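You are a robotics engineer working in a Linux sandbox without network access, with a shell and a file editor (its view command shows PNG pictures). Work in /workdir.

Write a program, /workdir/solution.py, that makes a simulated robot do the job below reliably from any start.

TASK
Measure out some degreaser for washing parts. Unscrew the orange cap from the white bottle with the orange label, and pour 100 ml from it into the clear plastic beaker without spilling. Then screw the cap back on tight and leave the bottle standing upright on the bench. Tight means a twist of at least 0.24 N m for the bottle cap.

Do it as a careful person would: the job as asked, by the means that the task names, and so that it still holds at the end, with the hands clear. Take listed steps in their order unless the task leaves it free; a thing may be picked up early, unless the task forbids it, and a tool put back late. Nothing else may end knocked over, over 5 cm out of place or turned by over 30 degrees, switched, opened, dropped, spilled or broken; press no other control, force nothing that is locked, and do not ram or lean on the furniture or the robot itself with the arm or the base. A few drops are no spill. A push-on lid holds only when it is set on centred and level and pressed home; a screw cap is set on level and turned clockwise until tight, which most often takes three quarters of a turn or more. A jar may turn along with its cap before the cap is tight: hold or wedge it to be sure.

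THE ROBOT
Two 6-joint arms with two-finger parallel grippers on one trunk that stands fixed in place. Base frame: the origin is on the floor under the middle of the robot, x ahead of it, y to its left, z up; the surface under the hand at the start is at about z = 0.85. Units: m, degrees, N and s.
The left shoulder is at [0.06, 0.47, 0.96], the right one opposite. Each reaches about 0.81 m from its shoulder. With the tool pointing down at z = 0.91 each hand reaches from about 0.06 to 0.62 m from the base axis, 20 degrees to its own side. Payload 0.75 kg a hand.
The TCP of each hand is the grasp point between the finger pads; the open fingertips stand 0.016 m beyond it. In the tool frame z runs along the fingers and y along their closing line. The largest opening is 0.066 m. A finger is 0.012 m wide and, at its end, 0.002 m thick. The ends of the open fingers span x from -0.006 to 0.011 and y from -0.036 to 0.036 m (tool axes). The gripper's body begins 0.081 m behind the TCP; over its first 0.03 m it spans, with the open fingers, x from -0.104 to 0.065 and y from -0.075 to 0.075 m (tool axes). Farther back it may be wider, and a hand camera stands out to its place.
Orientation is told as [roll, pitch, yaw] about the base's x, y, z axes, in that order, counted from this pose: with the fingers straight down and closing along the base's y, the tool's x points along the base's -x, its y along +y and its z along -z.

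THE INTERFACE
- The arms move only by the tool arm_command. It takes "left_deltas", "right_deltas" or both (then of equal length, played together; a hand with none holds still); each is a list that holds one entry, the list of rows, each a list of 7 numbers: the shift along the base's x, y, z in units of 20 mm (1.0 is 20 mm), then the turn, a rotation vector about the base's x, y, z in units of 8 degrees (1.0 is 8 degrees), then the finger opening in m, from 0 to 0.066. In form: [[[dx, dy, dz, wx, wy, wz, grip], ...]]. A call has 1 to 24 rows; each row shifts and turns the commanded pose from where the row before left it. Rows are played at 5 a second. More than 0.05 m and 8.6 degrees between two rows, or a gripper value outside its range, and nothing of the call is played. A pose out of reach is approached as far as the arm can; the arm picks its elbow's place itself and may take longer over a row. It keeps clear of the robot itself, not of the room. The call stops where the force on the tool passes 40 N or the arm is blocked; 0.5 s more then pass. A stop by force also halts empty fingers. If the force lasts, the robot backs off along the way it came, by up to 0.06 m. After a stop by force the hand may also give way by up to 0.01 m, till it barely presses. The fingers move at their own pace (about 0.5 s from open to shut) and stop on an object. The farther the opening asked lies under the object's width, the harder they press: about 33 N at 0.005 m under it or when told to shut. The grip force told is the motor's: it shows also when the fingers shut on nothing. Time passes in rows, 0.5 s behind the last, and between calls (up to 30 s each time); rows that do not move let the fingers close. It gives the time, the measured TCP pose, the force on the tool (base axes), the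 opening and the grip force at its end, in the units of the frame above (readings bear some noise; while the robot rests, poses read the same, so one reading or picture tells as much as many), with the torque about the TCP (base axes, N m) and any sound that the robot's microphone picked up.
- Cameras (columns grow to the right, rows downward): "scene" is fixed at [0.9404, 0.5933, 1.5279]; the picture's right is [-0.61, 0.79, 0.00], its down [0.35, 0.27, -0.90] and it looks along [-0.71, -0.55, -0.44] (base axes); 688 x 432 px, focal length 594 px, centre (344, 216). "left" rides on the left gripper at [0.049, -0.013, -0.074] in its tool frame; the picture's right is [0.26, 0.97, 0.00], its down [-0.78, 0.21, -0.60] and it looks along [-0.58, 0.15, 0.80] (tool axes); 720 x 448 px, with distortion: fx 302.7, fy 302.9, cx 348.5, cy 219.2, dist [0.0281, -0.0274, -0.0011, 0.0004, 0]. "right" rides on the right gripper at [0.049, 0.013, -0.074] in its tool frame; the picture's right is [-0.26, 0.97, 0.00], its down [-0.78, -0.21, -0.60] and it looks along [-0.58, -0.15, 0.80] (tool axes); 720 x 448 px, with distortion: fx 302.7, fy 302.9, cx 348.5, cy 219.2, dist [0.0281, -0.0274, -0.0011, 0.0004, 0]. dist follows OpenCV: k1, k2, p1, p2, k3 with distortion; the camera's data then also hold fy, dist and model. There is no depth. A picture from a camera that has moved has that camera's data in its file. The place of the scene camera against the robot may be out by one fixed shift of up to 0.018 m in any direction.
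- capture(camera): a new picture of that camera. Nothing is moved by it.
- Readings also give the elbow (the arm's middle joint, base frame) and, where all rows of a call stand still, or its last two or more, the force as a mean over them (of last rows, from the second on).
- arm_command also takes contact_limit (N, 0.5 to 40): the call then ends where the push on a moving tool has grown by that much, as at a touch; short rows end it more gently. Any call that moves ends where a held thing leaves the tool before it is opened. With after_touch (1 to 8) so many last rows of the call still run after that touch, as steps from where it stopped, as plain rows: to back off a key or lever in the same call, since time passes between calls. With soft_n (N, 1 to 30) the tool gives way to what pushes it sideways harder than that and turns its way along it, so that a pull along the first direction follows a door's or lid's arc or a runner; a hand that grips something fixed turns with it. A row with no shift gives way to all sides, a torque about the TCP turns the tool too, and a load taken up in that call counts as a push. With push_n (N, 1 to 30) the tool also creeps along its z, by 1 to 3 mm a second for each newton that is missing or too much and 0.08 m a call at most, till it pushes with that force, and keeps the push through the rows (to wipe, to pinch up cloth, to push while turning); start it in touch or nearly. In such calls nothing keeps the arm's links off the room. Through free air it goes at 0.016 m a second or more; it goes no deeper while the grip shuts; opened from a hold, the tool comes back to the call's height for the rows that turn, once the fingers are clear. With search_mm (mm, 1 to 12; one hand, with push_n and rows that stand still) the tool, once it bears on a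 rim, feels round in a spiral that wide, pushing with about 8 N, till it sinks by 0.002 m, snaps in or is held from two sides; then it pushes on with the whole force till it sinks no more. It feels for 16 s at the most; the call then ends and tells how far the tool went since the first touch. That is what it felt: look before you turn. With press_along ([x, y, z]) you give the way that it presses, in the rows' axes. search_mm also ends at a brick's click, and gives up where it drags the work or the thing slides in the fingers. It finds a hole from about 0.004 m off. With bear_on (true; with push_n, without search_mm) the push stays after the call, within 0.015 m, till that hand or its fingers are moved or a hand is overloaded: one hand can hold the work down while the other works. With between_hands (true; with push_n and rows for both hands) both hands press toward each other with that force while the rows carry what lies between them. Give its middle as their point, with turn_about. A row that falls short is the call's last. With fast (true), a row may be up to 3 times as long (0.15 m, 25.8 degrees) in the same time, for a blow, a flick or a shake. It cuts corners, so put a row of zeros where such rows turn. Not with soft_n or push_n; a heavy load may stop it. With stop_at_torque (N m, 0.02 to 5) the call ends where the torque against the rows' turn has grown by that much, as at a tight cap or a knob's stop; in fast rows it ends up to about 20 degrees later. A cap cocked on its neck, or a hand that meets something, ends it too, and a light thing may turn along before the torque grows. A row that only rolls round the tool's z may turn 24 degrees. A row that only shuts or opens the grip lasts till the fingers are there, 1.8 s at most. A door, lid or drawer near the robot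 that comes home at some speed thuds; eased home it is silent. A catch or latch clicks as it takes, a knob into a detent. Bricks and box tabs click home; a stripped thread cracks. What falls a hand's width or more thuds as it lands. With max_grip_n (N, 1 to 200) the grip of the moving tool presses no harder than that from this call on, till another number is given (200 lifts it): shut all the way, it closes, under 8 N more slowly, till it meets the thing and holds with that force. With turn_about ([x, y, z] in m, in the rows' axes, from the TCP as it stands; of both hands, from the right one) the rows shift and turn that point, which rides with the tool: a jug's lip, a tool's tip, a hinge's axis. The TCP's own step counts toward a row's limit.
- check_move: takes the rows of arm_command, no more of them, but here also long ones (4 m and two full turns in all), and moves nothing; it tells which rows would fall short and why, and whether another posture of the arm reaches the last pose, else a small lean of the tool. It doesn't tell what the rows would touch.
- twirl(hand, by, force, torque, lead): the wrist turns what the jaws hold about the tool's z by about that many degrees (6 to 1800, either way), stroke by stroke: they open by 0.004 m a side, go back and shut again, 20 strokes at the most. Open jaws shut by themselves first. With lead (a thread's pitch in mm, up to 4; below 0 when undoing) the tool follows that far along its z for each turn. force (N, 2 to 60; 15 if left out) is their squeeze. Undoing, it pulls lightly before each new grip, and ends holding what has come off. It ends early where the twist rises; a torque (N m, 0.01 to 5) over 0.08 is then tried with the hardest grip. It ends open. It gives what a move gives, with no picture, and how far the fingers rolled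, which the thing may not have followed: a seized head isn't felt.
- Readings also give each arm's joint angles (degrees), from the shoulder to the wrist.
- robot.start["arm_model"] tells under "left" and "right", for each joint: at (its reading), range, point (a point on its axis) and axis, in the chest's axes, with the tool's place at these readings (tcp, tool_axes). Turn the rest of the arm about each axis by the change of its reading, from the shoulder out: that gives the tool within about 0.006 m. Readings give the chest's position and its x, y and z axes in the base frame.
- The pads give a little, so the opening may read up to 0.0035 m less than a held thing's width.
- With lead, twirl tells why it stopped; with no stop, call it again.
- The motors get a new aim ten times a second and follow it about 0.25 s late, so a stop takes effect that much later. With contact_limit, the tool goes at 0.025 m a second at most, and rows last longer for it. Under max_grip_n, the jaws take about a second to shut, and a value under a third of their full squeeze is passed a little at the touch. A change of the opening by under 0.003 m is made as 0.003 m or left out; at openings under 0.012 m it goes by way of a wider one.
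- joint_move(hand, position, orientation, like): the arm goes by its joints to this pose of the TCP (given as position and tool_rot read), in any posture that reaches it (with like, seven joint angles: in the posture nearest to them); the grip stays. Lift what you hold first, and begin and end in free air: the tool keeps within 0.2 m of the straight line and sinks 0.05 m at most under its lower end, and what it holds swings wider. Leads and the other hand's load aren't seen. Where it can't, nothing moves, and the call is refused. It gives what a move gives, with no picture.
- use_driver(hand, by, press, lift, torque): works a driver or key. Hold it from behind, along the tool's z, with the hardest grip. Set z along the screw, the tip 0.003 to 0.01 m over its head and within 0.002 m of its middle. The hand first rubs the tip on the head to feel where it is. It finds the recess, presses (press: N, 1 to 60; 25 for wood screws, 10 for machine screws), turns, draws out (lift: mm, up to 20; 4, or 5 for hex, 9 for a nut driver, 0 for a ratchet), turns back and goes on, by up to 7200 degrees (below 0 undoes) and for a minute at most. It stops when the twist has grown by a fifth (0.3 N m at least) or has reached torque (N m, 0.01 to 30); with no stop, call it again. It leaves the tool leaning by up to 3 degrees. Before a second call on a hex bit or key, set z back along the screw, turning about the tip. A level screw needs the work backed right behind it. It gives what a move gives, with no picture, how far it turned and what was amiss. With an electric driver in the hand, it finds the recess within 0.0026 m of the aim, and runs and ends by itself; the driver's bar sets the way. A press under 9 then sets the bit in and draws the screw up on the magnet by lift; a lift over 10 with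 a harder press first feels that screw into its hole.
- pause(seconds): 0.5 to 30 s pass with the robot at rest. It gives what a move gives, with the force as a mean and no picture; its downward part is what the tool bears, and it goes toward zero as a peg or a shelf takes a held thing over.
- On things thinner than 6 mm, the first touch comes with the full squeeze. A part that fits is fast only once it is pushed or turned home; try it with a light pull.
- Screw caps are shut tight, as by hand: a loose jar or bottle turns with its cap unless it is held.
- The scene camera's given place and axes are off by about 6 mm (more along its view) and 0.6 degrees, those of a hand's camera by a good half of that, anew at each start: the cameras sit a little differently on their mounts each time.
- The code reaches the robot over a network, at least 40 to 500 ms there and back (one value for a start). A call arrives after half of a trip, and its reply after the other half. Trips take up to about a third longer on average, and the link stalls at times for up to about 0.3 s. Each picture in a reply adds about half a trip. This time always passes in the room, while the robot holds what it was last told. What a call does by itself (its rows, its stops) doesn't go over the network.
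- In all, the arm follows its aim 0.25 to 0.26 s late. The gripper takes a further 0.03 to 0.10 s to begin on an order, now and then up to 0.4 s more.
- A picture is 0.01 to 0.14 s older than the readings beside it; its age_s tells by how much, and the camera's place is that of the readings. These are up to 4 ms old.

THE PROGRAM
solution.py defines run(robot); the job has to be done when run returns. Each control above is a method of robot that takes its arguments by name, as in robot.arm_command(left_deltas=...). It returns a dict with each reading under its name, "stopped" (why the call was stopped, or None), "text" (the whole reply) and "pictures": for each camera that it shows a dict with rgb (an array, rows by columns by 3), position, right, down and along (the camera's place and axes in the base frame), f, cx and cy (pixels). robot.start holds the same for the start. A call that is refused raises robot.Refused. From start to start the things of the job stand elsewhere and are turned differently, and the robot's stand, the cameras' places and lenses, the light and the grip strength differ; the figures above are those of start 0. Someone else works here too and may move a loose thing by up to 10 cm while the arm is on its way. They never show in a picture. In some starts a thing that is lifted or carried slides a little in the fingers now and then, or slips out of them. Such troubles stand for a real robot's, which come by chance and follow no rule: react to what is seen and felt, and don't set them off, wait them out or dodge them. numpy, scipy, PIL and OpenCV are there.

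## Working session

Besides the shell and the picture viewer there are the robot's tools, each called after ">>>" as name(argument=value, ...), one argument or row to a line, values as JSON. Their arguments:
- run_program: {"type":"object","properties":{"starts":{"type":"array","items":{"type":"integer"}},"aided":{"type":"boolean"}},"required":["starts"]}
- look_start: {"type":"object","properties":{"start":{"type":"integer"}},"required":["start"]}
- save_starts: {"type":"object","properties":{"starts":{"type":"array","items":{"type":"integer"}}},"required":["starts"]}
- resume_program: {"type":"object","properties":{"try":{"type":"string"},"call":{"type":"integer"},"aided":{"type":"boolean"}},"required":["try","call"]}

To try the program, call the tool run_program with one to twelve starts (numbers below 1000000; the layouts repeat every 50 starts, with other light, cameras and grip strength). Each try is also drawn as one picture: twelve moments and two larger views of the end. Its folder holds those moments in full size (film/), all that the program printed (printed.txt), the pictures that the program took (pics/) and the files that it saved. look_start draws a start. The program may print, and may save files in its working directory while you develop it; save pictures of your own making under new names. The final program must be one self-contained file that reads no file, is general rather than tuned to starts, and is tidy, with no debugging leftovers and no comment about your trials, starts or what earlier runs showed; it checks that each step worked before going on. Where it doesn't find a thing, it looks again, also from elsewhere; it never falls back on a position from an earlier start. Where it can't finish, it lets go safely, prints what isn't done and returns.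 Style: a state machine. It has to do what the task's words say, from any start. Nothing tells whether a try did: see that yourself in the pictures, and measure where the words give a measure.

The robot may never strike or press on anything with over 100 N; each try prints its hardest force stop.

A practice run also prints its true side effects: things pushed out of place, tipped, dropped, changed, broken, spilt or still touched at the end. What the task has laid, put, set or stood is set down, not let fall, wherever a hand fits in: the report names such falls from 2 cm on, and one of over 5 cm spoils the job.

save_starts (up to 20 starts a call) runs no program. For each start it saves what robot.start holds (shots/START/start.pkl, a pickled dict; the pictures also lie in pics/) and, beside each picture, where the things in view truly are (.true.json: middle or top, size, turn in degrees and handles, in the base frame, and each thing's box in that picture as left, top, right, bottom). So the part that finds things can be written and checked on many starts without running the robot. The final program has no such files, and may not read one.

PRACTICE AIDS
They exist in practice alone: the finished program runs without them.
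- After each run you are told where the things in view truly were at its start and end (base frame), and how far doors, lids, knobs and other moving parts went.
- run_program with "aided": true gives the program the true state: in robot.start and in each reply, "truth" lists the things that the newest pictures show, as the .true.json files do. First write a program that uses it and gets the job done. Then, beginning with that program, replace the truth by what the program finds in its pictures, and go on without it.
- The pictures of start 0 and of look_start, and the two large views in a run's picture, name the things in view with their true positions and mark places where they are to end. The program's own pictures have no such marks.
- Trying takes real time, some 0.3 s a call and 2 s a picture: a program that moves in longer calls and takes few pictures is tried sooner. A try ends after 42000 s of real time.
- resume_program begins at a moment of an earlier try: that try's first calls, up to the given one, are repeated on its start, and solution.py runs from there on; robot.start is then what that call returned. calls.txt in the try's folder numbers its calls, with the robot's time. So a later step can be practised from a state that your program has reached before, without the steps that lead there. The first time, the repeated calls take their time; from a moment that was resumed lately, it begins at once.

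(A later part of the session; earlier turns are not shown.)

```bash
cd /workdir; cat src/c_find.py src/d_level.py
```

```text
# ---------------------------------------------------------------- finding the things

def body(view, pose, top):
    points, normal, cue = outline(view, pose, BODY, any_edge, 140, [top])
    keep = points[:, 2] < BODY[-1][0] - 0.002
    return points[keep], normal[keep], cue


def from_below(view, pose):
    return (view.eye - pose.at(BODY[-1][0])) @ pose.axis < 0


def closed_bottle(view, pose):
    top = RING[:1] + CAP
    return [outline(view, pose, top, orange_edge, 56, [BODY] if from_below(view, pose) else []),
            body(view, pose, top)]


def open_bottle(view, pose):
    if from_below(view, pose):
        return [outline(view, pose, RING, orange_edge, 48, [BODY, NECK]), body(view, pose, RING + NECK[1:])]
    return [outline(view, pose, RING, orange_edge, 48, [NECK]), body(view, pose, RING + NECK[1:]),
            hoop(view, pose, MOUTH, BORE, dark_inside, 32)]


def loose_cap(view, pose):
    return [outline(view, pose, CAP, orange_edge, 72)]


def beaker(view, pose):
    return [hoop(view, pose, RIM, RIM_RADIUS, white_line, 72), outline(view, pose, BEAKER, dim_inside, 128, [BEAKER_TOP])]


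def orange_spots(view):
    """Places of what could be the cap, judged by colour and size."""
    spots = []
    for level in (0.085, 0.13, 0.18):
        mask = cv2.morphologyEx((view.orange > level).astype(np.uint8), cv2.MORPH_OPEN, np.ones((3, 3)))
        for edge in cv2.findContours(mask, cv2.RETR_EXTERNAL, cv2.CHAIN_APPROX_NONE)[0]:
            if cv2.contourArea(edge) > 60:
                rays = view.rays(edge[:, 0].astype(float))
                middle = unit(rays.max(0) + rays.min(0))
                spot = view.eye + middle * 0.0195 / np.linalg.norm(np.cross(rays, middle), axis=1).max()
                if all(norm(spot - other) > 0.06 * norm(spot - view.eye) for other in spots):
                    spots.append(spot)
    return spots


def whiteness(view, pose):
    """The share of the bottle's shoulder, on the camera's side, that looks white."""
    points = pose.place(np.vstack([circle(0.140, 0.028, 24), circle(0.148, 0.024, 24)]))
    outward = points - pose.at(0.144)
    uv = view.project(points[outward @ (view.eye - pose.at(0.144)) > 0])
    colours = sample(view.smooth, uv[view.shows(uv)]) if view.shows(uv).sum() > 5 else np.zeros((1, 3))
    return float(np.mean((colours.min(1) > 0.62 * colours.max(1)) & (colours.max(1) > 60)))


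def find_bottle(view):
    """The pose of the capped bottle standing in view, or None."""
    best, found = 0.0, None
    for spot in orange_spots(view):
        distance, rise = norm(spot - view.eye), BENCH + CAP_MIDDLE - spot[2]
        if abs(rise) > 0.03 + 0.15 * distance:
            continue
        if not view.on_hand:
            spot = spot + (spot - view.eye) * rise / (spot - view.eye)[2]
        if not in_work_area(spot):
            continue
        prior, rise = Pose([spot[0], spot[1], BENCH]), view.doubt * (distance + 0.25)
        pose = fit(view, Pose(spot - CAP_MIDDLE * UP), lambda p: closed_bottle(view, p)[:1], CAP_MIDDLE,
                   (7, 4, 2), 0.3, rise, prior=prior)
        if support(view, pose, closed_bottle(view, pose)[:1]) < 0.3:
            continue
        if view.on_hand:
            pose = best_of(view, closed_bottle(view, pose)[1:], leaned(pose, CAP_MIDDLE, 12, 1.5))[0]
        pose = fit(view, pose, lambda p: closed_bottle(view, p), CAP_MIDDLE,
                   (6, 4, 3, 2) if view.on_hand else (4, 3, 2), 0.3, rise, 8 if view.on_hand else 0.5, prior)
        contours = closed_bottle(view, pose)
        cap, white = (support(view, pose, [c]) for c in contours)
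        merit = cap + white + whiteness(view, pose)
        if len(contours[0][0]) >= 28 and cap > 0.65 and white > 0.4 and merit > max(best, 2.15):
            best, found = merit, pose
    return found


def in_work_area(point):
    return 0.18 < point[0] < 0.72 and -0.45 < point[1] < 0.40


def find_beaker(view, near=None):
    """The pose of the beaker, by its white rim; None if it isn't in view."""
    ridges = np.clip((blur(view.pale, 0.8) - blur(view.pale, 2.5)) / 0.15, -0.5, 1) * (1 - view.hidden)
    ridges = blur(ridges, 0.8)
    spans = ((0.2, 0.7), (-0.42, 0.25)) if near is None else [(c - 0.13, c + 0.13) for c in near[:2]]
    heights = np.arange(-0.03, 0.031, 0.01) if view.on_hand else [0.0]
    grid = np.stack(np.meshgrid(*(np.arange(a, b, 0.003) for a, b in spans), BENCH + np.array(heights)), -1).reshape(-1, 3)
    grid = grid[view.shows(view.project(grid + RIM * UP), 0)]
    if not len(grid):
        return None
    score = 0
    for point in circle(RIM, RIM_RADIUS, 28):
        score = score + sample(ridges, view.project(grid + point))
    best, found = 0.0, None
    for _ in range(5):
        pose = prior = Pose(grid[score.argmax()])
        score[np.linalg.norm(grid - pose.p, axis=1) < 0.02] = -np.inf
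        rise = view.doubt * norm(pose.p - view.eye)
        pose = fit(view, pose, lambda p: beaker(view, p)[:1], RIM, (5, 3, 2), 0.05, rise, 4 if view.on_hand else 0.5, prior)
        rim = beaker(view, pose)[:1]
        inner, outer = ([hoop(view, pose, RIM, RIM_RADIUS * k, white_line, 72)] for k in (0.8, 1.2))
        merit = support(view, pose, rim) - 0.5 * (support(view, pose, inner) + support(view, pose, outer))
        if len(rim[0][0]) >= 30 and merit > best:
            best, found = merit, pose
    return found if best > (0.6 if view.on_hand else 0.4) else None


def refind(view, guess, contours_of, pivot, slide=0.012, lean=6.0):
    """The pose of a thing that is known to lie about at 'guess', and the support of each contour."""
    pose = best_of(view, contours_of(view, guess), slid(view, guess, pivot, slide))[0]
    pose = fit(view, pose, lambda p: contours_of(view, p), pivot, (6, 4), slide, slide, lean, guess)
    pose = best_of(view, contours_of(view, pose), leaned(pose, pivot, lean, 1.0))[0]
    pose = fit(view, pose, lambda p: contours_of(view, p), pivot, (4, 3, 2, 2), slide, slide, lean, guess)
    return pose, [support(view, pose, [contour]) for contour in contours_of(view, pose)]


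def track_bottle(view, guess):
    """The capped bottle, looked for first where it is thought to be and then all over the picture."""
    if view.shows(view.project(guess.at(CAP_MIDDLE))):
        pose, (cap, white) = refind(view, guess, closed_bottle, CAP_MIDDLE, 0.015)
        if cap > 0.8 and white > 0.6:
            return pose
    return find_bottle(view)


def track_beaker(view, guess):
    """The beaker, looked for first where it is thought to be and then round about."""
    for search in (lambda: guess, lambda: find_beaker(view, guess.p), lambda: find_beaker(view)):
        start = search()
        if start:
            pose, (rim, wall) = refind(view, start, beaker, RIM, 0.008)
            if rim > 0.6 and wall > 0.4:
                return pose
    return None


def finger_edges(view, tool):
    """The edges of the open fingers' ends, as the hand's own camera sees them."""
    contours = []
    for side in (1, -1):
        outer, inner = np.array([[0.0055, side * 0.0352, 0.0224], [-0.0055, side * 0.0352, 0.0224]])
        lines = (outer + np.outer(np.linspace(0.002, 0.030, 24), [0.221, side * 0.374, -1]),
                 outer + np.outer(np.linspace(0.15, 0.85, 8), inner - outer),
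                 inner + np.outer(np.linspace(0.003, 0.035, 24), [-0.196, 0, -1]))
        middle = view.project(tool.place([0, side * 0.042, -0.01]))
        for points in lines:
            uv = view.project(tool.place(points))
            contours.append((points, normals(uv, np.gradient(uv, axis=0), middle)))
    return [(*map(np.vstack, zip(*contours)), dark_inside)]


def camera_error(view, tool):
    """How far a hand's camera sits from its given place (tool axes), and how well the picture bears that out."""
    steps = np.arange(-0.010, 0.0101, 0.001)
    trials = [tool.shifted(tool.R @ [x, y, z]) for x in steps for y in steps for z in (-0.005, 0, 0.005)]
    seen = best_of(view, finger_edges(view, tool), trials)[0]
    seen = fit(view, seen, lambda p: finger_edges(view, p), 0, (8, 5, 3, 2), 0.005, 0.005, prior=tool)
    return -tool.inverse.place(seen.p), support(view, seen, finger_edges(view, seen))


# ---------------------------------------------------------------- reading the level

LEVELS = np.arange(-0.004, 0.042, 0.00025)
POOL_RADIUS, POOL_FLOOR, ML_PER_METRE = 0.040, 0.001, 5100.0


def wall_tint(view, pose):
    """How blue the picture is along the beaker's far wall, a row for each of LEVELS; nan where it is hidden."""
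    around = np.radians(bearing(pose.inverse.place(view.eye)) + np.arange(130, 231))
    points = np.stack(np.broadcast_arrays(POOL_RADIUS * np.cos(around), POOL_RADIUS * np.sin(around), LEVELS[:, None]), -1)
    uv = view.project(pose.place(points))
    colours = np.log(sample(view.smooth, uv) + 15)
    return np.where(view.shows(uv), colours[..., 2] - colours[..., 0], np.nan)


def volume_of(tint):
    """The liquid is bluer than the bench behind it: its level lies where the tint falls. A film reads as nothing."""
    tint = tint[:, np.isfinite(tint).all(0)]
    if tint.shape[1] < 30:
        raise Setback("the level is not in view")
    fall = -gaussian_filter1d(np.median(tint, 1), 4, order=1, mode="nearest") * (LEVELS > POOL_FLOOR + 0.003)
    if fall.max() < 0.003:
        return 0.0
    weight = np.maximum(fall - 0.6 * fall.max(), 0) * (abs(LEVELS - LEVELS[fall.argmax()]) < 0.003)
    return float(np.average(LEVELS, weights=weight) - POOL_FLOOR) * ML_PER_METRE
```

```bash
cd /workdir; cat src/e_arms.py src/f_plan.py
```

```text
# ---------------------------------------------------------------- arms

SHOULDER = {"left": np.array([0.06, 0.47, 0.96]), "right": np.array([0.06, -0.47, 0.96])}
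UPPER_ARM, FOREARM, HAND, ELBOW_SET = 0.3059, 0.300, 0.200, 11.31
JOINT_LIMITS = np.array([(-175, 175), (-104, 70), (-90, 90), (22, 178), (-175, 175), (-105, 126), (-175, 175)])
WRIST_BEND = {"left": 1, "right": -1}
DOWN = np.diag([-1.0, 1.0, -1.0])
OPEN = 0.066


def pointing(azimuth, pitch, roll=0.0):
    """Tool axes with the fingers toward 'azimuth', 'pitch' below level, rolled about their own line."""
    return turn(azimuth * UP) @ turn([0, pitch - 90, 0]) @ DOWN @ turn(roll * UP)


def told(axes):
    """Tool axes as the robot tells them: roll, pitch and yaw."""
    m = axes @ DOWN
    yaw = bearing(m[:, 0])
    m = turn(-yaw * UP) @ m
    return [bearing([m[1, 1], -m[1, 2]]), bearing([m[0, 0], -m[2, 0]]), yaw]


def joints_for(side, pose):
    """The joint angles at a tool pose, in the posture that this arm works in; None if out of reach."""
    wrist = pose.at(-HAND) - SHOULDER[side]
    cosine = (wrist @ wrist - UPPER_ARM ** 2 - FOREARM ** 2) / (2 * UPPER_ARM * FOREARM)
    if abs(cosine) > 1:
        return None
    elbow = math.acos(cosine)
    upper = angle(wrist, UP) - math.degrees(math.atan2(FOREARM * math.sin(elbow), UPPER_ARM + FOREARM * cosine))
    forearm = turn(bearing(wrist) * UP) @ turn([0, upper + math.degrees(elbow), 0])
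    hand = forearm.T @ pose.R
    twist, bend, roll = bearing(hand[:, 2]), angle(hand[:, 2], UP), bearing(hand[2] * [-1, 1, 0])
    if WRIST_BEND[side] < 0:
        twist, bend, roll = twist + 180, -bend, roll + 180
    mirror = -WRIST_BEND[side]
    angles = [mirror * bearing(wrist), upper - ELBOW_SET, 0, math.degrees(elbow) + ELBOW_SET, mirror * twist, bend, mirror * roll]
    return (np.array(angles) + 180) % 360 - 180


def room(side, pose):
    """Degrees left at a tool pose to the nearest joint limit, or to a straight wrist, where the arm sticks."""
    angles = joints_for(side, pose)
    if angles is None:
        return -90.0
    return min((angles - JOINT_LIMITS[:, 0]).min(), (JOINT_LIMITS[:, 1] - angles).min(),
               abs(angles[5]) - 6, 110 - abs(angles[4]))


def between(a, b, count):
    """Poses along the straight way from a to b."""
    spin = turn_of(b.R @ a.R.T)
    return [Pose(a.p + t * (b.p - a.p), turn(t * spin) @ a.R) for t in np.linspace(0, 1, count)]


class Arm:
    """One arm. Its soft joints leave the tool off its aim, so goals are reached by the readings."""

    def __init__(self, rig, side):
        self.rig, self.side = rig, side
        self.aim = self.pose
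        self.opening = OPEN if self.read("grip_force") < 5 else 0.0
        self.camera_error, self.camera_known = np.zeros(3), 0.5

    def read(self, name):
        return self.rig.readings[f"{self.side}_{name}"]

    @property
    def pose(self):
        return Pose(self.read("position"), Rotation.from_euler("xyz", self.read("tool_rot"), degrees=True).as_matrix() @ DOWN)

    @property
    def width(self):
        return self.read("gripper_width")

    @property
    def wrist(self):
        return self.read("joint angles")[6]

    @property
    def twist(self):
        """The torque against a clockwise roll."""
        return -float(np.dot(self.read("ft_torque"), self.pose.axis))

    def holds(self, widths):
        return self.opening == 0 and widths[0] < self.width < widths[1]

    def look(self, settle=0.5):
        """A picture of this hand's camera, whose true place is taken from where it sees the open fingers."""
        if settle:
            self.rig.call("pause", seconds=settle)
        picture, tool = self.rig.picture(self.side), self.pose
        if self.camera_known < 0.85 and self.opening == OPEN and self.width > OPEN - 0.0005:
            error, known = camera_error(View(picture), tool)
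            if known > self.camera_known:
                self.camera_error, self.camera_known = error, known
        return View({**picture, "position": picture["position"] + tool.R @ self.camera_error}, tool, self.width)

    def follow(self, steps, **options):
        """Shifts and turns the aim by a (shift, spin) for each row. False if the arm was stopped or fell short."""
        rows = [[float(x) for x in (*np.divide(shift, 0.02), *np.divide(spin, 8), self.opening)] for shift, spin in steps]
        for done in range(0, len(rows), 24):
            reply = self.rig.call("arm_command", **{f"{self.side}_deltas": [rows[done:done + 24]]}, **options)
            if reply["stopped"] or "out of reach" in reply["text"]:
                self.aim = self.pose
                return False
        for shift, spin in steps:
            self.aim = self.aim.turned(turn(spin)).shifted(shift)
        return True

    def play(self, shift, spin, count, **options):
        return self.follow([(np.divide(shift, count), np.divide(spin, count))] * count, **options)

    def nudge(self, shift, spin=(0.0, 0.0, 0.0), pace=0.01, **options):
        """Moves the aim by 'pace' a row at most."""
        count = math.ceil(max(norm(shift) / pace, norm(spin) / min(8.0, 400 * pace), 1))
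        return self.play(shift, spin, count, **options)

    def go(self, goal, pace=0.02, within=0.004, tries=4):
        """Goes straight to a pose in free air, till the readings lie within so much of it."""
        for _ in range(tries):
            shift, spin = goal.p - self.pose.p, turn_of(goal.R @ self.pose.R.T)
            if norm(shift) < within and norm(spin) < 400 * within:
                break
            if not self.nudge(shift, spin, pace):
                raise Setback(f"the {self.side} arm was stopped on its way")

    def rise(self, height):
        """Goes straight up. The aim has to lead by some centimetres before the shoulder's friction gives."""
        goal = self.pose.p[2] + height
        while self.pose.p[2] < goal - 0.003:
            lead = self.aim.p[2] - self.pose.p[2]
            if lead > 0.075 or not self.nudge(np.clip(goal - self.pose.p[2], 0.006, 0.02) * UP, pace=0.005):
                raise Setback(f"the {self.side} hand does not rise")

    def flex(self, shift):
        """The step that moves the tool sideways by the wrist alone, whose light joints follow finer than the arm's."""
        lever = HAND * self.aim.axis
        spin = np.degrees(np.cross(lever, shift)) / HAND ** 2
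        return np.cross(np.radians(spin), lever), spin

    def steer(self, shift):
        """Moves the tool a little sideways, till the readings have gone that far or something holds it."""
        goal, asked = self.pose.p + shift, np.zeros(3)
        for _ in range(6):
            step = self.flex(goal - self.pose.p)
            if norm(step[0]) < 0.0005 or norm(asked) > norm(shift) + 0.002:
                break
            self.follow([step])
            asked += step[0]

    def wiggle(self, advance, width, count=24):
        """Moves along the tool's z and meanwhile to and fro, in ever other directions."""
        phase = np.linspace(0, np.pi, count + 1)[:, None]
        places = width * np.sin(phase * count / 3) * (np.cos(phase) * self.aim.R[:, 0] + np.sin(phase) * self.aim.R[:, 1])
        steps = [self.flex(step) for step in np.diff(places, axis=0)]
        return self.follow([(shift + self.aim.axis * advance / count, spin) for shift, spin in steps])

    def roll(self, degrees, advance=0.0, rate=20.0, **options):
        """Turns the wrist alone about the tool's z and moves along it."""
        return self.play(advance * self.aim.axis, degrees * self.aim.axis, math.ceil(abs(degrees) / rate), **options)

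    def swing_to(self, goal):
        """Goes by the joints, which also gets the wrist into its working posture."""
        self.rig.call("joint_move", hand=self.side, position=goal.p.tolist(), orientation=told(goal.R),
                      like=joints_for(self.side, goal).tolist())
        self.aim = goal

    def grip(self, opening):
        self.opening = opening
        self.play(np.zeros(3), np.zeros(3), 3)


class Rig:
    """The robot with its latest readings."""

    def __init__(self, robot):
        self.robot, self.readings = robot, dict(robot.start)
        self.left, self.right = Arm(self, "left"), Arm(self, "right")

    def call(self, name, **arguments):
        try:
            reply = getattr(self.robot, name)(**arguments)
        except self.robot.Refused as refusal:
            raise Setback(f"{name} was refused: {refusal}") from None
        self.readings.update(reply)
        return reply

    @property
    def time(self):
        return self.readings["time_s"]

    def picture(self, camera):
        return self.call("capture", camera=camera)["pictures"][camera]

    def scene(self):
        return View(self.picture("scene"))


# ---------------------------------------------------------------- planning

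GRIP_HEIGHT = 0.104
NEAREST_STAND, FREE_FRONT = 0.385, 0.44
LEFT_REACH, LIFTING_REACH = 0.455, 0.70
STREAM_THROW = 0.012
# (tilt, height of the mouth over the rim): as low as bottle and hand allow, since a long stream scatters.
SPOUT = ((0, 0.216), (20, 0.21), (40, 0.175), (58, 0.122), (66, 0.082), (70, 0.062), (75, 0.05), (82, 0.039), (90, 0.032), (100, 0.028))
GAZE_RAY = (-0.18, 0.32, 1.0)
CAMERA = np.array([0.0486, -0.0129, -0.0741])
PARK = Pose([0.30, 0.45, 1.17], pointing(0, 80, -90))


def block(xs, ys, zs):
    return np.stack(np.meshgrid(*(np.linspace(a, b, math.ceil((b - a) / 0.02) + 1) for a, b in (xs, ys, zs))), -1).reshape(-1, 3)


HAND_SHAPE = np.vstack([finger(1, OPEN), finger(-1, OPEN), finger(1, OPEN) * [1, 0.8, 0.75], finger(-1, OPEN) * [1, 0.8, 0.75],
                        block((-0.036, 0.036), (-0.075, 0.075), (-0.111, -0.07)),
                        block((-0.104, 0.065), (-0.035, 0.035), (-0.111, -0.07)),
                        block((-0.04, 0.04), (-0.045, 0.045), (-0.25, -0.111))])


def gap_to(beaker_at, points):
    """The least distance from some points to the beaker."""
    beside = np.linalg.norm(points[:, :2] - beaker_at[:2], axis=1) - RIM_RADIUS
    return float(np.hypot(np.maximum(beside, 0), np.maximum(points[:, 2] - BENCH - RIM, 0)).min())


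def side_grip(place, azimuth, height=GRIP_HEIGHT, back=0.0):
    """The right tool's pose at a bottle that stands at 'place'. Far back it dips, as its camera looks upward."""
    return Pose([place[0], place[1], BENCH + height] - back * heading(azimuth), pointing(azimuth, 15 * (back > 0.1)))


def berth(place, beaker_at):
    """(cost, azimuth) of the best way for the right hand to hold a bottle at 'place'; None if there is none."""
    straight = bearing(place - SHOULDER["right"])
    options = []
    for azimuth in straight + np.arange(-60, 41, 4):
        poses = [side_grip(place, azimuth, *at) for at in ((GRIP_HEIGHT, 0), (0.175, 0), (0.175, 0.08))]
        gap = gap_to(beaker_at, poses[0].place(HAND_SHAPE))
        ease = min(room("right", pose) for pose in poses)
        if gap > 0.008 and ease > 4 and poses[2].at(-HAND)[0] > 0.10:
            options.append((abs(azimuth - straight + 8) / 40 + 80 * max(0.04 - gap, 0) + max(14 - ease, 0) / 8, azimuth))
    return min(options, default=None)


def stand_for(bottle_at, beaker_at, to_room, to_left):
    """(place, azimuth) where both hands can work on the bottle, clear of the beaker and of the bench's edge.

    Places are as the right arm reads them; the shifts take them to the room's and to the left arm's.
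    """
    xs = np.arange(min(bottle_at[0], NEAREST_STAND - to_room[0]), 0.47, 0.012)
    options = []
    for x, y in [bottle_at[:2]] + [(x, y) for x in xs for y in np.arange(0.08, 0.25, 0.012)]:
        place = np.array([x, y, BENCH])
        stretch = norm((place + to_left - SHOULDER["left"])[:2]) - LEFT_REACH
        way = berth(place, beaker_at) if -0.06 < stretch < 0.02 or not options and stretch < 0 else None
        if way and norm((place - beaker_at)[:2]) > 0.12:
            distance = norm((place - bottle_at)[:2])
            strain = 80 * max(stretch, 0) + 40 * max(norm((place - SHOULDER["right"])[:2]) - LIFTING_REACH, 0)
            options.append((way[0] + 8 * distance + (distance > 0) + strain, len(options), place, way[1]))
    if not options:
        raise Setback("no place is free where both hands reach the bottle")
    return min(options)[2:]


def holding(bottle, azimuth, held):
    """The right tool's pose that puts the held bottle at some pose."""
    axes = pointing(azimuth, 0)
    axes = swing(axes @ held.axis, bottle.axis) @ axes
    return Pose(bottle.p - axes @ held.p, axes)


def gazing(eye, point, ray, up):
    """The left tool's pose with its camera at 'eye', 'point' along 'ray' and upward toward 'up' (tool axes)."""
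    def frame(ahead, above):
        side = unit(np.cross(ahead, above))
        return np.c_[unit(ahead), side, np.cross(unit(ahead), side)]

    axes = frame(np.subtract(point, eye), UP) @ frame(ray, up).T
    return Pose(eye - axes @ CAMERA, axes)


def spout(rim, azimuth, tilt):
    """Where the bottle's mouth belongs at some tilt."""
    return rim + np.interp(tilt, *np.transpose(SPOUT)) * UP - STREAM_THROW * heading(azimuth + 90)


def tipped(mouth, azimuth, tilt, held):
    """The right tool's pose with the bottle tilted to the left and its mouth at some place."""
    axes = pointing(azimuth, 0, -tilt)
    return Pose(mouth - axes @ held.at(MOUTH), axes)


def pour_way(rim, held):
    """The best azimuth of the right hand for pouring. The bottle's foot swings low, so it keeps to the bench's free front."""
    straight = bearing(rim - SHOULDER["right"])

    def merit(azimuth):
        poses = [tipped(spout(rim, azimuth, tilt), azimuth, tilt, held) for tilt in (0, 50, 75, 100)]
        behind = max(0.14 - min(pose.at(-HAND)[0] for pose in poses), 0)
        beyond = max((poses[-1] @ held).p[0] - max(rim[0] - 0.03, FREE_FRONT), 0)
        return min(min(room("right", pose) for pose in poses), 20) - abs(azimuth - straight + 25) / 6 - 200 * behind - 600 * beyond

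    return max(straight + np.arange(-70, 11, 2), key=merit)


def lookout(point, nearest, elevation):
    """The left tool's pose for watching the beaker past the cap in its fingers."""
    straight, options = bearing(SHOULDER["left"] - point), []
    for distance in np.arange(nearest, 0.52, 0.01):
        for azimuth in straight + np.arange(-30, 31, 10):
            sight = math.cos(math.radians(elevation)) * heading(azimuth) + math.sin(math.radians(elevation)) * UP
            pose = gazing(point + distance * sight, point, GAZE_RAY, (0, 1, 0))
            ease = min(room("left", pose), room("left", pose.shifted(0.04 * UP)), 20)
            options.append((150 * distance + abs(azimuth - straight) / 10 - ease + 200 * max(0.26 - pose.p[0], 0), len(options), pose))
    return min(options)[2]
```

```bash
cd /workdir; cat src/g_job.py
```

```text
# ---------------------------------------------------------------- the job

WRIST_END, CAP_GRIP = 165, 0.002
BOTTLE_WIDTHS, CAP_WIDTHS = (0.056, 0.0655), (0.026, 0.037)
SAFE_TILT, LAST_TILT, PULSE, STOP_LAG = 58.0, 112.0, 5.0, 1.8
TIGHT, FIRM = 0.29, 0.37
WATCH_RAY = (-0.25, 0.05, 1.0)
WATCHES = (((0.26, 0.34, 1.26), (0.45, 0.03, 0.93)), ((0.30, 0.20, 1.28), (0.45, -0.20, 0.90)),
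           ((0.28, 0.40, 1.30), (0.45, 0.18, 0.93)), ((0.38, 0.28, 1.22), (0.42, -0.08, 0.90)))


class Job:
    """The state machine. Each state is a method that checks its own work and returns the next state.

    Each arm reads the same spot differently. Places are kept as the right arm reads them.
    """

    def __init__(self, robot):
        self.rig = Rig(robot)
        self.left, self.right = self.rig.left, self.rig.right
        self.bottle = None            # the standing bottle
        self.beaker_at = None
        self.to_room = np.zeros(3)    # from the right arm's places to the scene camera's
        self.to_left = None           # from the right arm's places to the left arm's
        self.azimuth = None           # from where the right hand holds the bottle
        self.held = None              # the bottle in the right tool's frame
        self.cap = None               # the cap in the left tool's frame, told as the bottle that it would close
        self.rim = None               # the middle of the beaker's rim, while the bottle is over it
        self.tilt = 0.0
        self.beaker = None            # the beaker as the left camera last saw it
        self.dry = 0.0                # the tint of the empty beaker's wall
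        self.volume, self.flow = 0.0, 0.0
        self.opened = self.dosed = False
        self.turned = 0.0             # how far the cap has been screwed on

    # ------------------------------------------------------------ looking

    def watch(self, number=0):
        """Takes the left hand up and out of the way, to where it overlooks the bench."""
        eye, point = WATCHES[number]
        goal = gazing(np.array(eye), point, WATCH_RAY, (-1, 0, 0))
        if norm(goal.p - self.left.pose.p) > 0.03:
            self.left.swing_to(goal)

    def views(self):
        """Pictures to search in, from ever more places."""
        yield self.rig.scene()
        for number in range(len(WATCHES)):
            self.watch(number)
            yield self.left.look()
            if number % 2:
                yield self.rig.scene()

    def survey(self):
        self.watch()
        bottle = beaker = None
        for view in self.views():
            bottle, beaker = bottle or find_bottle(view), beaker or find_beaker(view)
            if bottle and beaker:
                self.bottle = Pose([*(bottle.at(CAP_MIDDLE) - self.to_room)[:2], BENCH])
                self.beaker_at = beaker.at(RIM) - self.to_room
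                self.watch()
                return self.approach
        raise Setback("the bottle is not to be seen" if bottle is None else "the beaker is not to be seen")

    def check_beaker(self):
        """Looks where the beaker stands now, measured from the bottle. If it is hidden, it is taken to have stayed."""
        for look in (self.rig.scene, self.left.look):
            view = look()
            bottle, beaker = find_bottle(view), find_beaker(view, self.beaker_at)
            shift = self.to_room
            if bottle and norm((bottle.at(CAP_MIDDLE) - self.bottle.at(CAP_MIDDLE))[:2]) < 0.06:
                shift = (bottle.at(CAP_MIDDLE) - self.bottle.at(CAP_MIDDLE)) * [1, 1, 0]
            if not view.on_hand:
                self.beaker_at, self.to_room = self.beaker_at + self.to_room - shift, shift
            if beaker:
                self.beaker_at = beaker.at(RIM) - shift
                return

    # ------------------------------------------------------------ taking the bottle

    def hover(self, azimuth, height, back, within):
        """Brings the right hand to a place by the bottle and looks. Returns how far the cap was from where it was thought."""
        cap = self.bottle.at(CAP_MIDDLE)
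        goal = side_grip(cap, azimuth, cap[2] - BENCH - CAP_MIDDLE + height, back)
        self.right.go(goal.turned(swing(UP, self.bottle.axis)), 0.02 if back else 0.01, within, 6)
        seen = track_bottle(self.right.look(), self.bottle)
        if seen is None:
            raise Setback("the right hand does not see the bottle")
        self.bottle = seen if back < 0.1 else Pose(seen.at(CAP_MIDDLE) - CAP_MIDDLE * UP)
        return norm(seen.at(CAP_MIDDLE) - cap)

    def approach(self):
        if self.right.read("joint angles")[5] > 0:
            self.right.swing_to(Pose([0.42, -0.27, 1.11], pointing(28, 0)))
        straight = bearing(self.bottle.p - SHOULDER["right"]) - 8
        self.right.go(side_grip(self.bottle.p, straight, 0.245, 0.2), 0.04, 0.02)
        self.hover(straight, 0.18, 0.2, 0.008)
        return self.straddle if self.hover(self.choose_way(), 0.175, 0.08, 0.004) < 0.025 else self.approach

    def choose_way(self):
        self.check_beaker()
        way = berth(self.bottle.p, self.beaker_at)
        if way is None:
            raise Setback("the right hand has no way to the bottle")
        return way[1]

    def straddle(self):
        """The bottle is as wide as the open fingers, so they go round its neck and slide down over the shoulder."""
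        self.azimuth = self.choose_way()
        if self.hover(self.azimuth, 0.175, 0.08, 0.004) > 0.012:
            return self.approach
        self.hover(self.azimuth, 0.170, 0.0, 0.003)
        for _ in range(3):
            if self.hover(self.azimuth, 0.150, 0.0, 0.0015) < 0.002:
                break
        return self.grasp

    def grasp(self):
        start, neck = self.right.pose, self.bottle.at(0.150)
        for drop in (0.023, 0.150 - GRIP_HEIGHT):
            self.right.go(Pose(neck - drop * UP, start.R), 0.005, 0.003, 3)
        self.right.grip(0.0)
        self.held = Pose([GRIP_HEIGHT, 0, 0], turn([0, -90, 0]))
        self.check_hold()
        self.bottle = self.right.pose @ self.held
        return self.bring

    def check_hold(self):
        """Sees whether and how the bottle lies in the right hand."""
        if not self.right.holds(BOTTLE_WIDTHS):
            raise Setback("the bottle is not in the right hand")
        view = self.right.look()
        seen, (top, white) = refind(view, view.tool @ self.held, open_bottle if self.opened else closed_bottle, 0.15)
        if white > 0.4:
            self.held = view.tool.inverse @ seen

    def clearance(self, tool):
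        """How far the right hand and the bottle in it would be from the beaker."""
        return gap_to(self.beaker_at, tool.place(np.vstack([HAND_SHAPE, self.held.place(surface(BODY))])))

    def lift(self):
        """Takes the bottle off the bench. Far out the shoulder is too weak for that, so the bottle is slid in first."""
        arm, height = self.right, self.right.pose.p[2]
        for _ in range(7):
            outward = (arm.pose.p - SHOULDER["right"]) * [1, 1, 0]
            while norm(outward) < LIFTING_REACH + 0.025 and arm.aim.p[2] - arm.pose.p[2] < 0.06:
                if not arm.nudge(0.012 * UP, pace=0.006):
                    break
                if arm.pose.p[2] > height + 0.008:
                    return
            ways = [-0.018 * heading(bearing(outward) + off) for off in (0, -25, 25, -50, 50)]
            ways = [way for way in ways if self.clearance(arm.pose.shifted(way)) > 0.01]
            if not ways:
                break
            arm.nudge((arm.pose.p[2] + 0.035 - arm.aim.p[2]) * UP)
            arm.nudge(ways[0], pace=0.004)
        raise Setback("the right arm does not lift the bottle")

    def bring(self):
        """Stands the bottle where the left hand reaches its cap from above."""
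        self.check_beaker()
        to_left = self.to_room if self.to_left is None else self.to_left
        place, azimuth = stand_for(self.bottle.p, self.beaker_at, self.to_room, to_left)
        shift = (place - self.bottle.p) * [1, 1, 0]
        if norm(shift) > 0.005:
            self.lift()
            self.bottle = self.bottle.turned(turn((azimuth - self.azimuth) * UP)).shifted(shift)
            self.azimuth = azimuth
            start, goal = self.right.pose, holding(self.bottle.shifted(0.02 * UP), azimuth, self.held)
            if min(map(self.clearance, between(start, goal, 8))) < 0.012:
                goal = goal.shifted(0.09 * UP)
                self.right.go(start.shifted(0.10 * UP), 0.01, 0.008)
            self.right.go(goal, 0.015, 0.008)
            self.set_down()
        return self.centre

    def set_down(self):
        """Lowers the bottle at its stand till the bench bears it, and lets it settle upright."""
        self.check_hold()
        goal = holding(self.bottle, self.azimuth, self.held)
        self.right.go(goal.shifted(0.014 * UP), 0.008, 0.005)
        heights = [self.right.pose.p[2]]
        while len(heights) < 3 or heights[-3] - heights[-1] > 0.002 or self.right.aim.p[2] > heights[-1] + 0.012:
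            if len(heights) > 25:
                raise Setback("the bottle does not come down on the bench")
            self.right.nudge(-0.005 * UP, pace=0.005)
            heights.append(self.right.pose.p[2])
        self.right.grip(OPEN)
        self.right.grip(0.0)
        self.check_hold()
        self.bottle = self.right.pose @ self.held

    # ------------------------------------------------------------ taking the cap off

    def in_line(self, bottle, height):
        """The left tool's pose on the bottle's axis at some height, rolled as it is now."""
        now = self.left.pose
        return Pose(bottle.at(height), swing(now.axis, -bottle.axis) @ now.R)

    def sight_cap(self, guess):
        seen = track_bottle(self.left.look(), guess)
        if seen is None:
            raise Setback("the left hand does not see the cap")
        return seen

    def centre(self):
        """Brings the open left hand over the cap."""
        place = np.r_[(self.bottle.p + (self.to_room if self.to_left is None else self.to_left))[:2], BENCH]
        above = place + (CAP_TOP + 0.075) * UP - 0.02 * heading(bearing(place - SHOULDER["left"]))
        self.left.go(Pose(above, pointing(bearing(place - SHOULDER["left"]), 82)), 0.03, 0.01)
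        seen = self.sight_cap(Pose(place))
        known, self.to_left = self.to_left is not None, seen.at(CAP_TOP) - CAP_TOP * UP - self.bottle.p
        if not known and room("left", self.in_line(seen, CAP_TOP + 0.04)) < 12:
            return self.bring
        self.left.go(self.in_line(seen, CAP_TOP + 0.04), 0.015, 0.004)
        return self.unscrew

    def take_cap(self, wrist):
        """Shuts the left hand on the cap, along the bottle's axis and with the wrist at some angle."""
        self.left.roll(self.left.wrist - wrist)
        seen = self.sight_cap(Pose(self.bottle.p + self.to_left))
        if self.left.pose.p[2] > seen.at(CAP_TOP + 0.025)[2]:
            self.left.go(self.in_line(seen, CAP_TOP + 0.022), 0.01, 0.002)
            seen = self.sight_cap(seen)
        for _ in range(4):
            goal = self.in_line(seen, CAP_TOP + CAP_GRIP)
            if norm(goal.p - self.left.pose.p) < 0.0012 and angle(goal.axis, self.left.pose.axis) < 0.8:
                break
            self.left.go(goal, 0.006, 0.0008, 6)
            seen = self.sight_cap(seen)
        self.cap = self.left.pose.inverse @ seen
        self.left.grip(0.0)
        if not self.left.holds(CAP_WIDTHS):
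            raise Setback("the left hand missed the cap")

    def unscrew(self):
        """Turns the cap as far as the wrist goes and lifts it. If the bottle rises too, the cap needs another turn."""
        self.take_cap(-WRIST_END)
        self.left.roll(-2 * WRIST_END, -0.0025, 15)
        start, bottle_height = self.left.pose, self.right.pose.p[2]
        for _ in range(7):
            self.left.nudge(-0.008 * start.axis, pace=0.004)
            if self.right.pose.p[2] > bottle_height + 0.004 or not self.left.holds(CAP_WIDTHS):
                break
            if self.left.pose.p[2] > start.p[2] + 0.02:
                self.opened = True
                self.sight_mouth(start @ self.cap, 0.008)
                return self.carry
        self.left.go(start, 0.005, 0.002)
        self.left.grip(OPEN)
        self.cap = None
        return self.unscrew

    def past_cap(self, settle=0.5):
        """A picture of the left camera, with the cap in the fingers masked out."""
        view = self.left.look(settle)
        if not self.left.holds(CAP_WIDTHS):
            raise Setback("the cap is not in the left hand")
        fingers, view.hidden = view.hidden, np.zeros_like(view.hidden)
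        cap, (sure,) = refind(view, view.tool @ self.cap, loose_cap, CAP_MIDDLE, 0.003, 1.0)
        if sure > 0.5:
            found = view.tool.inverse @ cap
            self.cap = self.cap.shifted(found.at(CAP_MIDDLE) - self.cap.at(CAP_MIDDLE))
        view.hidden = fingers
        view.hide(cap.place(surface(CAP)), 2)
        return view

    def sight_mouth(self, guess, slide):
        seen, (ring, white, *_) = refind(self.past_cap(), guess, open_bottle, MOUTH, slide, 4)
        if ring < 0.5 or white < 0.4:
            raise Setback("the left hand does not see the open bottle")
        return seen

    # ------------------------------------------------------------ pouring

    def over_beaker(self, tilt, rise=0.0):
        return tipped(spout(self.rim, self.azimuth, tilt) + rise * UP, self.azimuth, tilt, self.held)

    def carry(self):
        """Takes the open bottle upright to a place over the beaker."""
        self.left.go(self.left.pose.shifted(0.04 * UP), 0.015, 0.015)
        self.left.swing_to(PARK)
        self.check_beaker()
        self.rim = np.array([*self.beaker_at[:2], self.bottle.p[2] + RIM])
        self.lift()
        self.azimuth, start = pour_way(self.rim, self.held), self.right.pose
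        goal = self.over_beaker(0, 0.03)
        inward = -0.03 * unit(start.p - SHOULDER["right"])
        self.right.go(Pose([*(start.p + inward)[:2], goal.p[2]], start.R), 0.01, 0.008)
        self.check_hold()
        self.right.go(self.over_beaker(0, 0.03), 0.015, 0.008)
        return self.take_aim

    def sight_beaker(self, view, still):
        """Finds the beaker anew. If it is farther off than 'still' it has been moved, and the rim's place follows."""
        seen = track_beaker(view, self.beaker)
        if seen is None:
            raise Setback("the left hand does not see the beaker")
        shift, self.beaker = (seen.at(RIM) - self.beaker.at(RIM)) * [1, 1, 0], seen
        if norm(shift) > still:
            self.rim, self.beaker_at, self.dry = self.rim + shift, self.beaker_at + shift, 0.0
        return norm(shift) > still

    def sight_spout(self, view, slide):
        """Measures the rim's place from the bottle's mouth, if the picture shows it."""
        read, level = self.right.pose @ self.held, swing(UP, self.beaker.axis)
        guess = read.turned(level, self.rim).shifted(self.beaker.at(RIM) - self.rim)
        if not view.shows(view.project(guess.at(MOUTH)), 15):
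            return False
        seen, (ring, white, *_) = refind(view, guess, open_bottle, MOUTH, slide)
        if ring > 0.7 and white > 0.5:
            self.rim = read.at(MOUTH) - level.T @ (seen.at(MOUTH) - self.beaker.at(RIM))
        return ring > 0.7 and white > 0.5

    def take_aim(self):
        """Tilts the bottle short of pouring and sets it over the beaker, as one picture shows both."""
        self.beaker = Pose([*(self.beaker_at + self.to_room)[:2], BENCH])
        self.left.swing_to(lookout(self.beaker.at(0.075), 0.37, 36))
        if self.sight_beaker(self.past_cap(), 0.045):
            self.azimuth = pour_way(self.rim, self.held)
            self.right.go(self.over_beaker(self.tilt, 0.03), 0.012, 0.008)
            return self.take_aim
        for tilt in (20, 40, SAFE_TILT):
            if tilt > self.tilt:
                self.tilt = tilt
                self.right.go(self.over_beaker(tilt, 0.025), 0.012, 0.008, 2)
        self.check_hold()
        for slide in (0.06, 0.015):
            view = self.past_cap()
            if self.sight_beaker(view, 0.015):
                return self.take_aim
            if not self.sight_spout(view, slide):
                raise Setback("the left hand does not see the bottle's mouth")
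            self.right.go(self.over_beaker(self.tilt), 0.008, 0.004)
        self.left.go(lookout(self.beaker.at(0.035), 0.27, 33), 0.012, 0.006)
        view = self.past_cap()
        if self.sight_beaker(view, 0.03):
            raise Setback("the beaker was moved")
        if not self.volume:
            self.dry = wall_tint(view, self.beaker)
        return self.pour

    def tip(self, tilt):
        """Rolls the bottle to some tilt and keeps its mouth over the beaker."""
        miss = self.over_beaker(tilt).p - self.right.pose.p
        spin, self.tilt = (self.tilt - tilt) * self.right.aim.axis, tilt
        if not self.right.nudge(miss * (norm(miss) > 0.005), spin, 0.01):
            raise Setback("the right arm was stopped while pouring")

    def gauge(self):
        """Reads the level, and keeps track of the beaker and the bottle's mouth."""
        view = self.past_cap(0)
        if not self.right.holds(BOTTLE_WIDTHS):
            raise Setback("the bottle is not in the right hand")
        if self.sight_beaker(view, 0.012):
            raise Setback("the beaker was moved")
        self.volume = volume_of(wall_tint(view, self.beaker) - self.dry)
        if self.volume < 0.8 * DOSE:
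            self.sight_spout(view, 0.012)
        return self.volume

    def pour(self):
        """Tilts on while the level rises too slowly. The stream makes waves, so it is stopped well short of the dose."""
        marks = []
        while self.tilt < LAST_TILT:
            volume = self.gauge()
            marks = [mark for mark in marks[-4:] if mark[1]] + [(self.rig.time, volume)]
            if len(marks) > 2:
                times, volumes = np.transpose(marks)
                self.flow, volume = np.polyfit(times - self.rig.time, volumes, 1)
            if volume + STOP_LAG * np.clip(self.flow, 2, 7) > DOSE - 10:
                self.right.roll(PULSE, rate=2.5)
                self.tilt -= PULSE
                return self.top_up
            if not volume:
                self.tip(self.tilt + max((90 - self.tilt) / 8, 1.2))
            elif len(marks) > 2 and self.flow < 3:
                self.tip(self.tilt + 0.7)
            else:
                self.rig.call("pause", seconds=0.5)
        raise Setback("the bottle gives no more")

    def top_up(self):
        """Reads the calm level and adds what is missing in short pulses."""
        flow, before, seconds = max(self.flow, 3.5) * 1.3, None, 0.0
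        for _ in range(12):
            self.rig.call("pause", seconds=2.0)
            if self.gauge() > DOSE - 2:
                self.dosed = True
                return self.put_back
            if before is not None:
                flow = max((self.volume - before) / seconds, 0.6 * flow, 1.5)
                if flow < 2:
                    self.tip(self.tilt + 0.6)
                    flow += 1
            rows = int(np.clip(5 * (DOSE - self.volume) / flow - 2, 0, 14))
            before, seconds = self.volume, (rows + 2) / 5
            spins = [-PULSE / 5] * 5 + [0] * rows + [PULSE / 5] * 5
            if not self.right.follow([(np.zeros(3), spin * self.right.aim.axis) for spin in spins]):
                raise Setback("the right arm was stopped while pouring")
        raise Setback("the level does not reach the dose")

    def set_upright(self):
        for tilt in (75, 66, SAFE_TILT, 40, 20, 0):
            if tilt < self.tilt:
                self.right.go(self.over_beaker(tilt, min(0.001 * (85 - tilt), 0.03)), 0.012, 0.008, 2)
                self.tilt = tilt

    def put_back(self):
        """Stands the bottle under the left hand again."""
        self.set_upright()
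        self.left.swing_to(PARK)
        self.check_beaker()
        place, self.azimuth = stand_for(self.bottle.p, self.beaker_at, self.to_room, self.to_left)
        self.bottle = self.bottle.shifted((place - self.bottle.p) * [1, 1, 0])
        self.right.go(holding(self.bottle.shifted((RIM + 0.03) * UP), self.azimuth, self.held), 0.015, 0.015, 2)
        self.set_down()
        self.rim = None
        return self.offer

    # ------------------------------------------------------------ putting the cap on

    def over_mouth(self, bottle, lift):
        """The left tool's pose with the cap in line with the bottle and so far over its seat."""
        cap = self.left.pose @ self.cap
        tool = self.left.pose.turned(swing(cap.axis, bottle.axis), cap.at(CAP_MIDDLE))
        return tool.shifted(bottle.at(CAP_MIDDLE + lift) - cap.at(CAP_MIDDLE))

    def offer(self):
        """Brings the cap over the mouth, with the wrist wound back."""
        guess = Pose(self.bottle.p + self.to_left)
        above = guess.at(CAP_TOP + 0.075) - 0.015 * heading(bearing(guess.p - SHOULDER["left"]))
        self.left.swing_to(Pose(above, pointing(bearing(guess.p - SHOULDER["left"]), 82, -WRIST_END + 15)))
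        self.left.roll(self.left.wrist - WRIST_END)
        seen = self.sight_mouth(guess, 0.03)
        self.left.go(self.over_mouth(seen, 0.045), 0.012, 0.004)
        self.to_left = self.sight_mouth(seen, 0.008).at(CAP_TOP) - CAP_TOP * UP - self.bottle.p
        return self.seat

    def seat(self):
        """Lowers the cap with a wiggle till it slips over the neck. Where it lands on the rim, the next try aims off."""
        left, seen = self.left, Pose(self.bottle.p + self.to_left)
        allowance = np.zeros(3)

        def miss(lift):
            return self.over_mouth(seen, lift).p - left.pose.p

        def gap():
            return float((left.pose @ self.cap).at(CAP_MIDDLE)[2] - seen.at(CAP_MIDDLE)[2])

        for attempt in range(10):
            for lift in (0.03, 0.022):
                left.go(self.over_mouth(seen, lift).shifted(allowance), 0.008, 0.002)
                seen = self.sight_mouth(seen, 0.005)
            left.steer(miss(0.022) + allowance)
            seen = self.sight_mouth(seen, 0.003)
            left.steer(miss(0.022) + allowance)
            left.nudge((gap() - 0.013) * left.aim.axis, pace=0.003)
            for _ in range(3):
                left.wiggle(0.005, 0.004)
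                if gap() < 0.008:
                    left.nudge((gap() + 0.003) * left.aim.axis, pace=0.003)
                    self.turned = 0.0
                    return self.tighten
            seen = self.sight_mouth(seen, 0.003)
            allowance = 0.5 * allowance + miss(gap()) * [0.7, 0.7, 0] + 0.0004 * min(attempt, 4) * heading(137 * attempt)
        raise Setback("the cap does not go onto the neck")

    def tighten(self):
        """Screws the cap down till the twist rises, then on in small steps till it is firm or the fingers slip."""
        left, start = self.left, self.left.wrist
        left.roll(40, 0.0004)
        idle = left.twist
        if left.roll(160, 0.0015, 14, stop_at_torque=0.2):
            left.roll(left.wrist + WRIST_END - 12, 0.0008, 2.5, stop_at_torque=0.12)
        twists = [left.twist - idle]
        while left.wrist > -WRIST_END - 5 and twists[-1] < FIRM and len(twists) < 16:
            left.roll(1.5)
            twists.append(left.twist - idle)
        self.turned += start - left.wrist
        self.twists = [idle] + twists
        if twists[-1] > TIGHT:
            self.opened = False
            return self.let_go
        raise Setback("the cap does not get tight")

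    def let_go(self):
        """The open right fingers still rub on the bottle, so the left hand holds it down while they slide off upward."""
        left, right = self.left, self.right
        right.grip(OPEN)
        right.rise(0.038)
        left.grip(OPEN)
        self.held = self.cap = None
        left.go(left.pose.shifted(0.06 * UP), 0.012, 0.01)
        right.rise(0.025)
        right.go(right.pose.shifted(0.03 * UP - 0.1 * right.pose.axis), 0.015, 0.03, 1)
        seen = self.sight_cap(Pose(self.bottle.p + self.to_left))
        left.swing_to(PARK)
        return None
```

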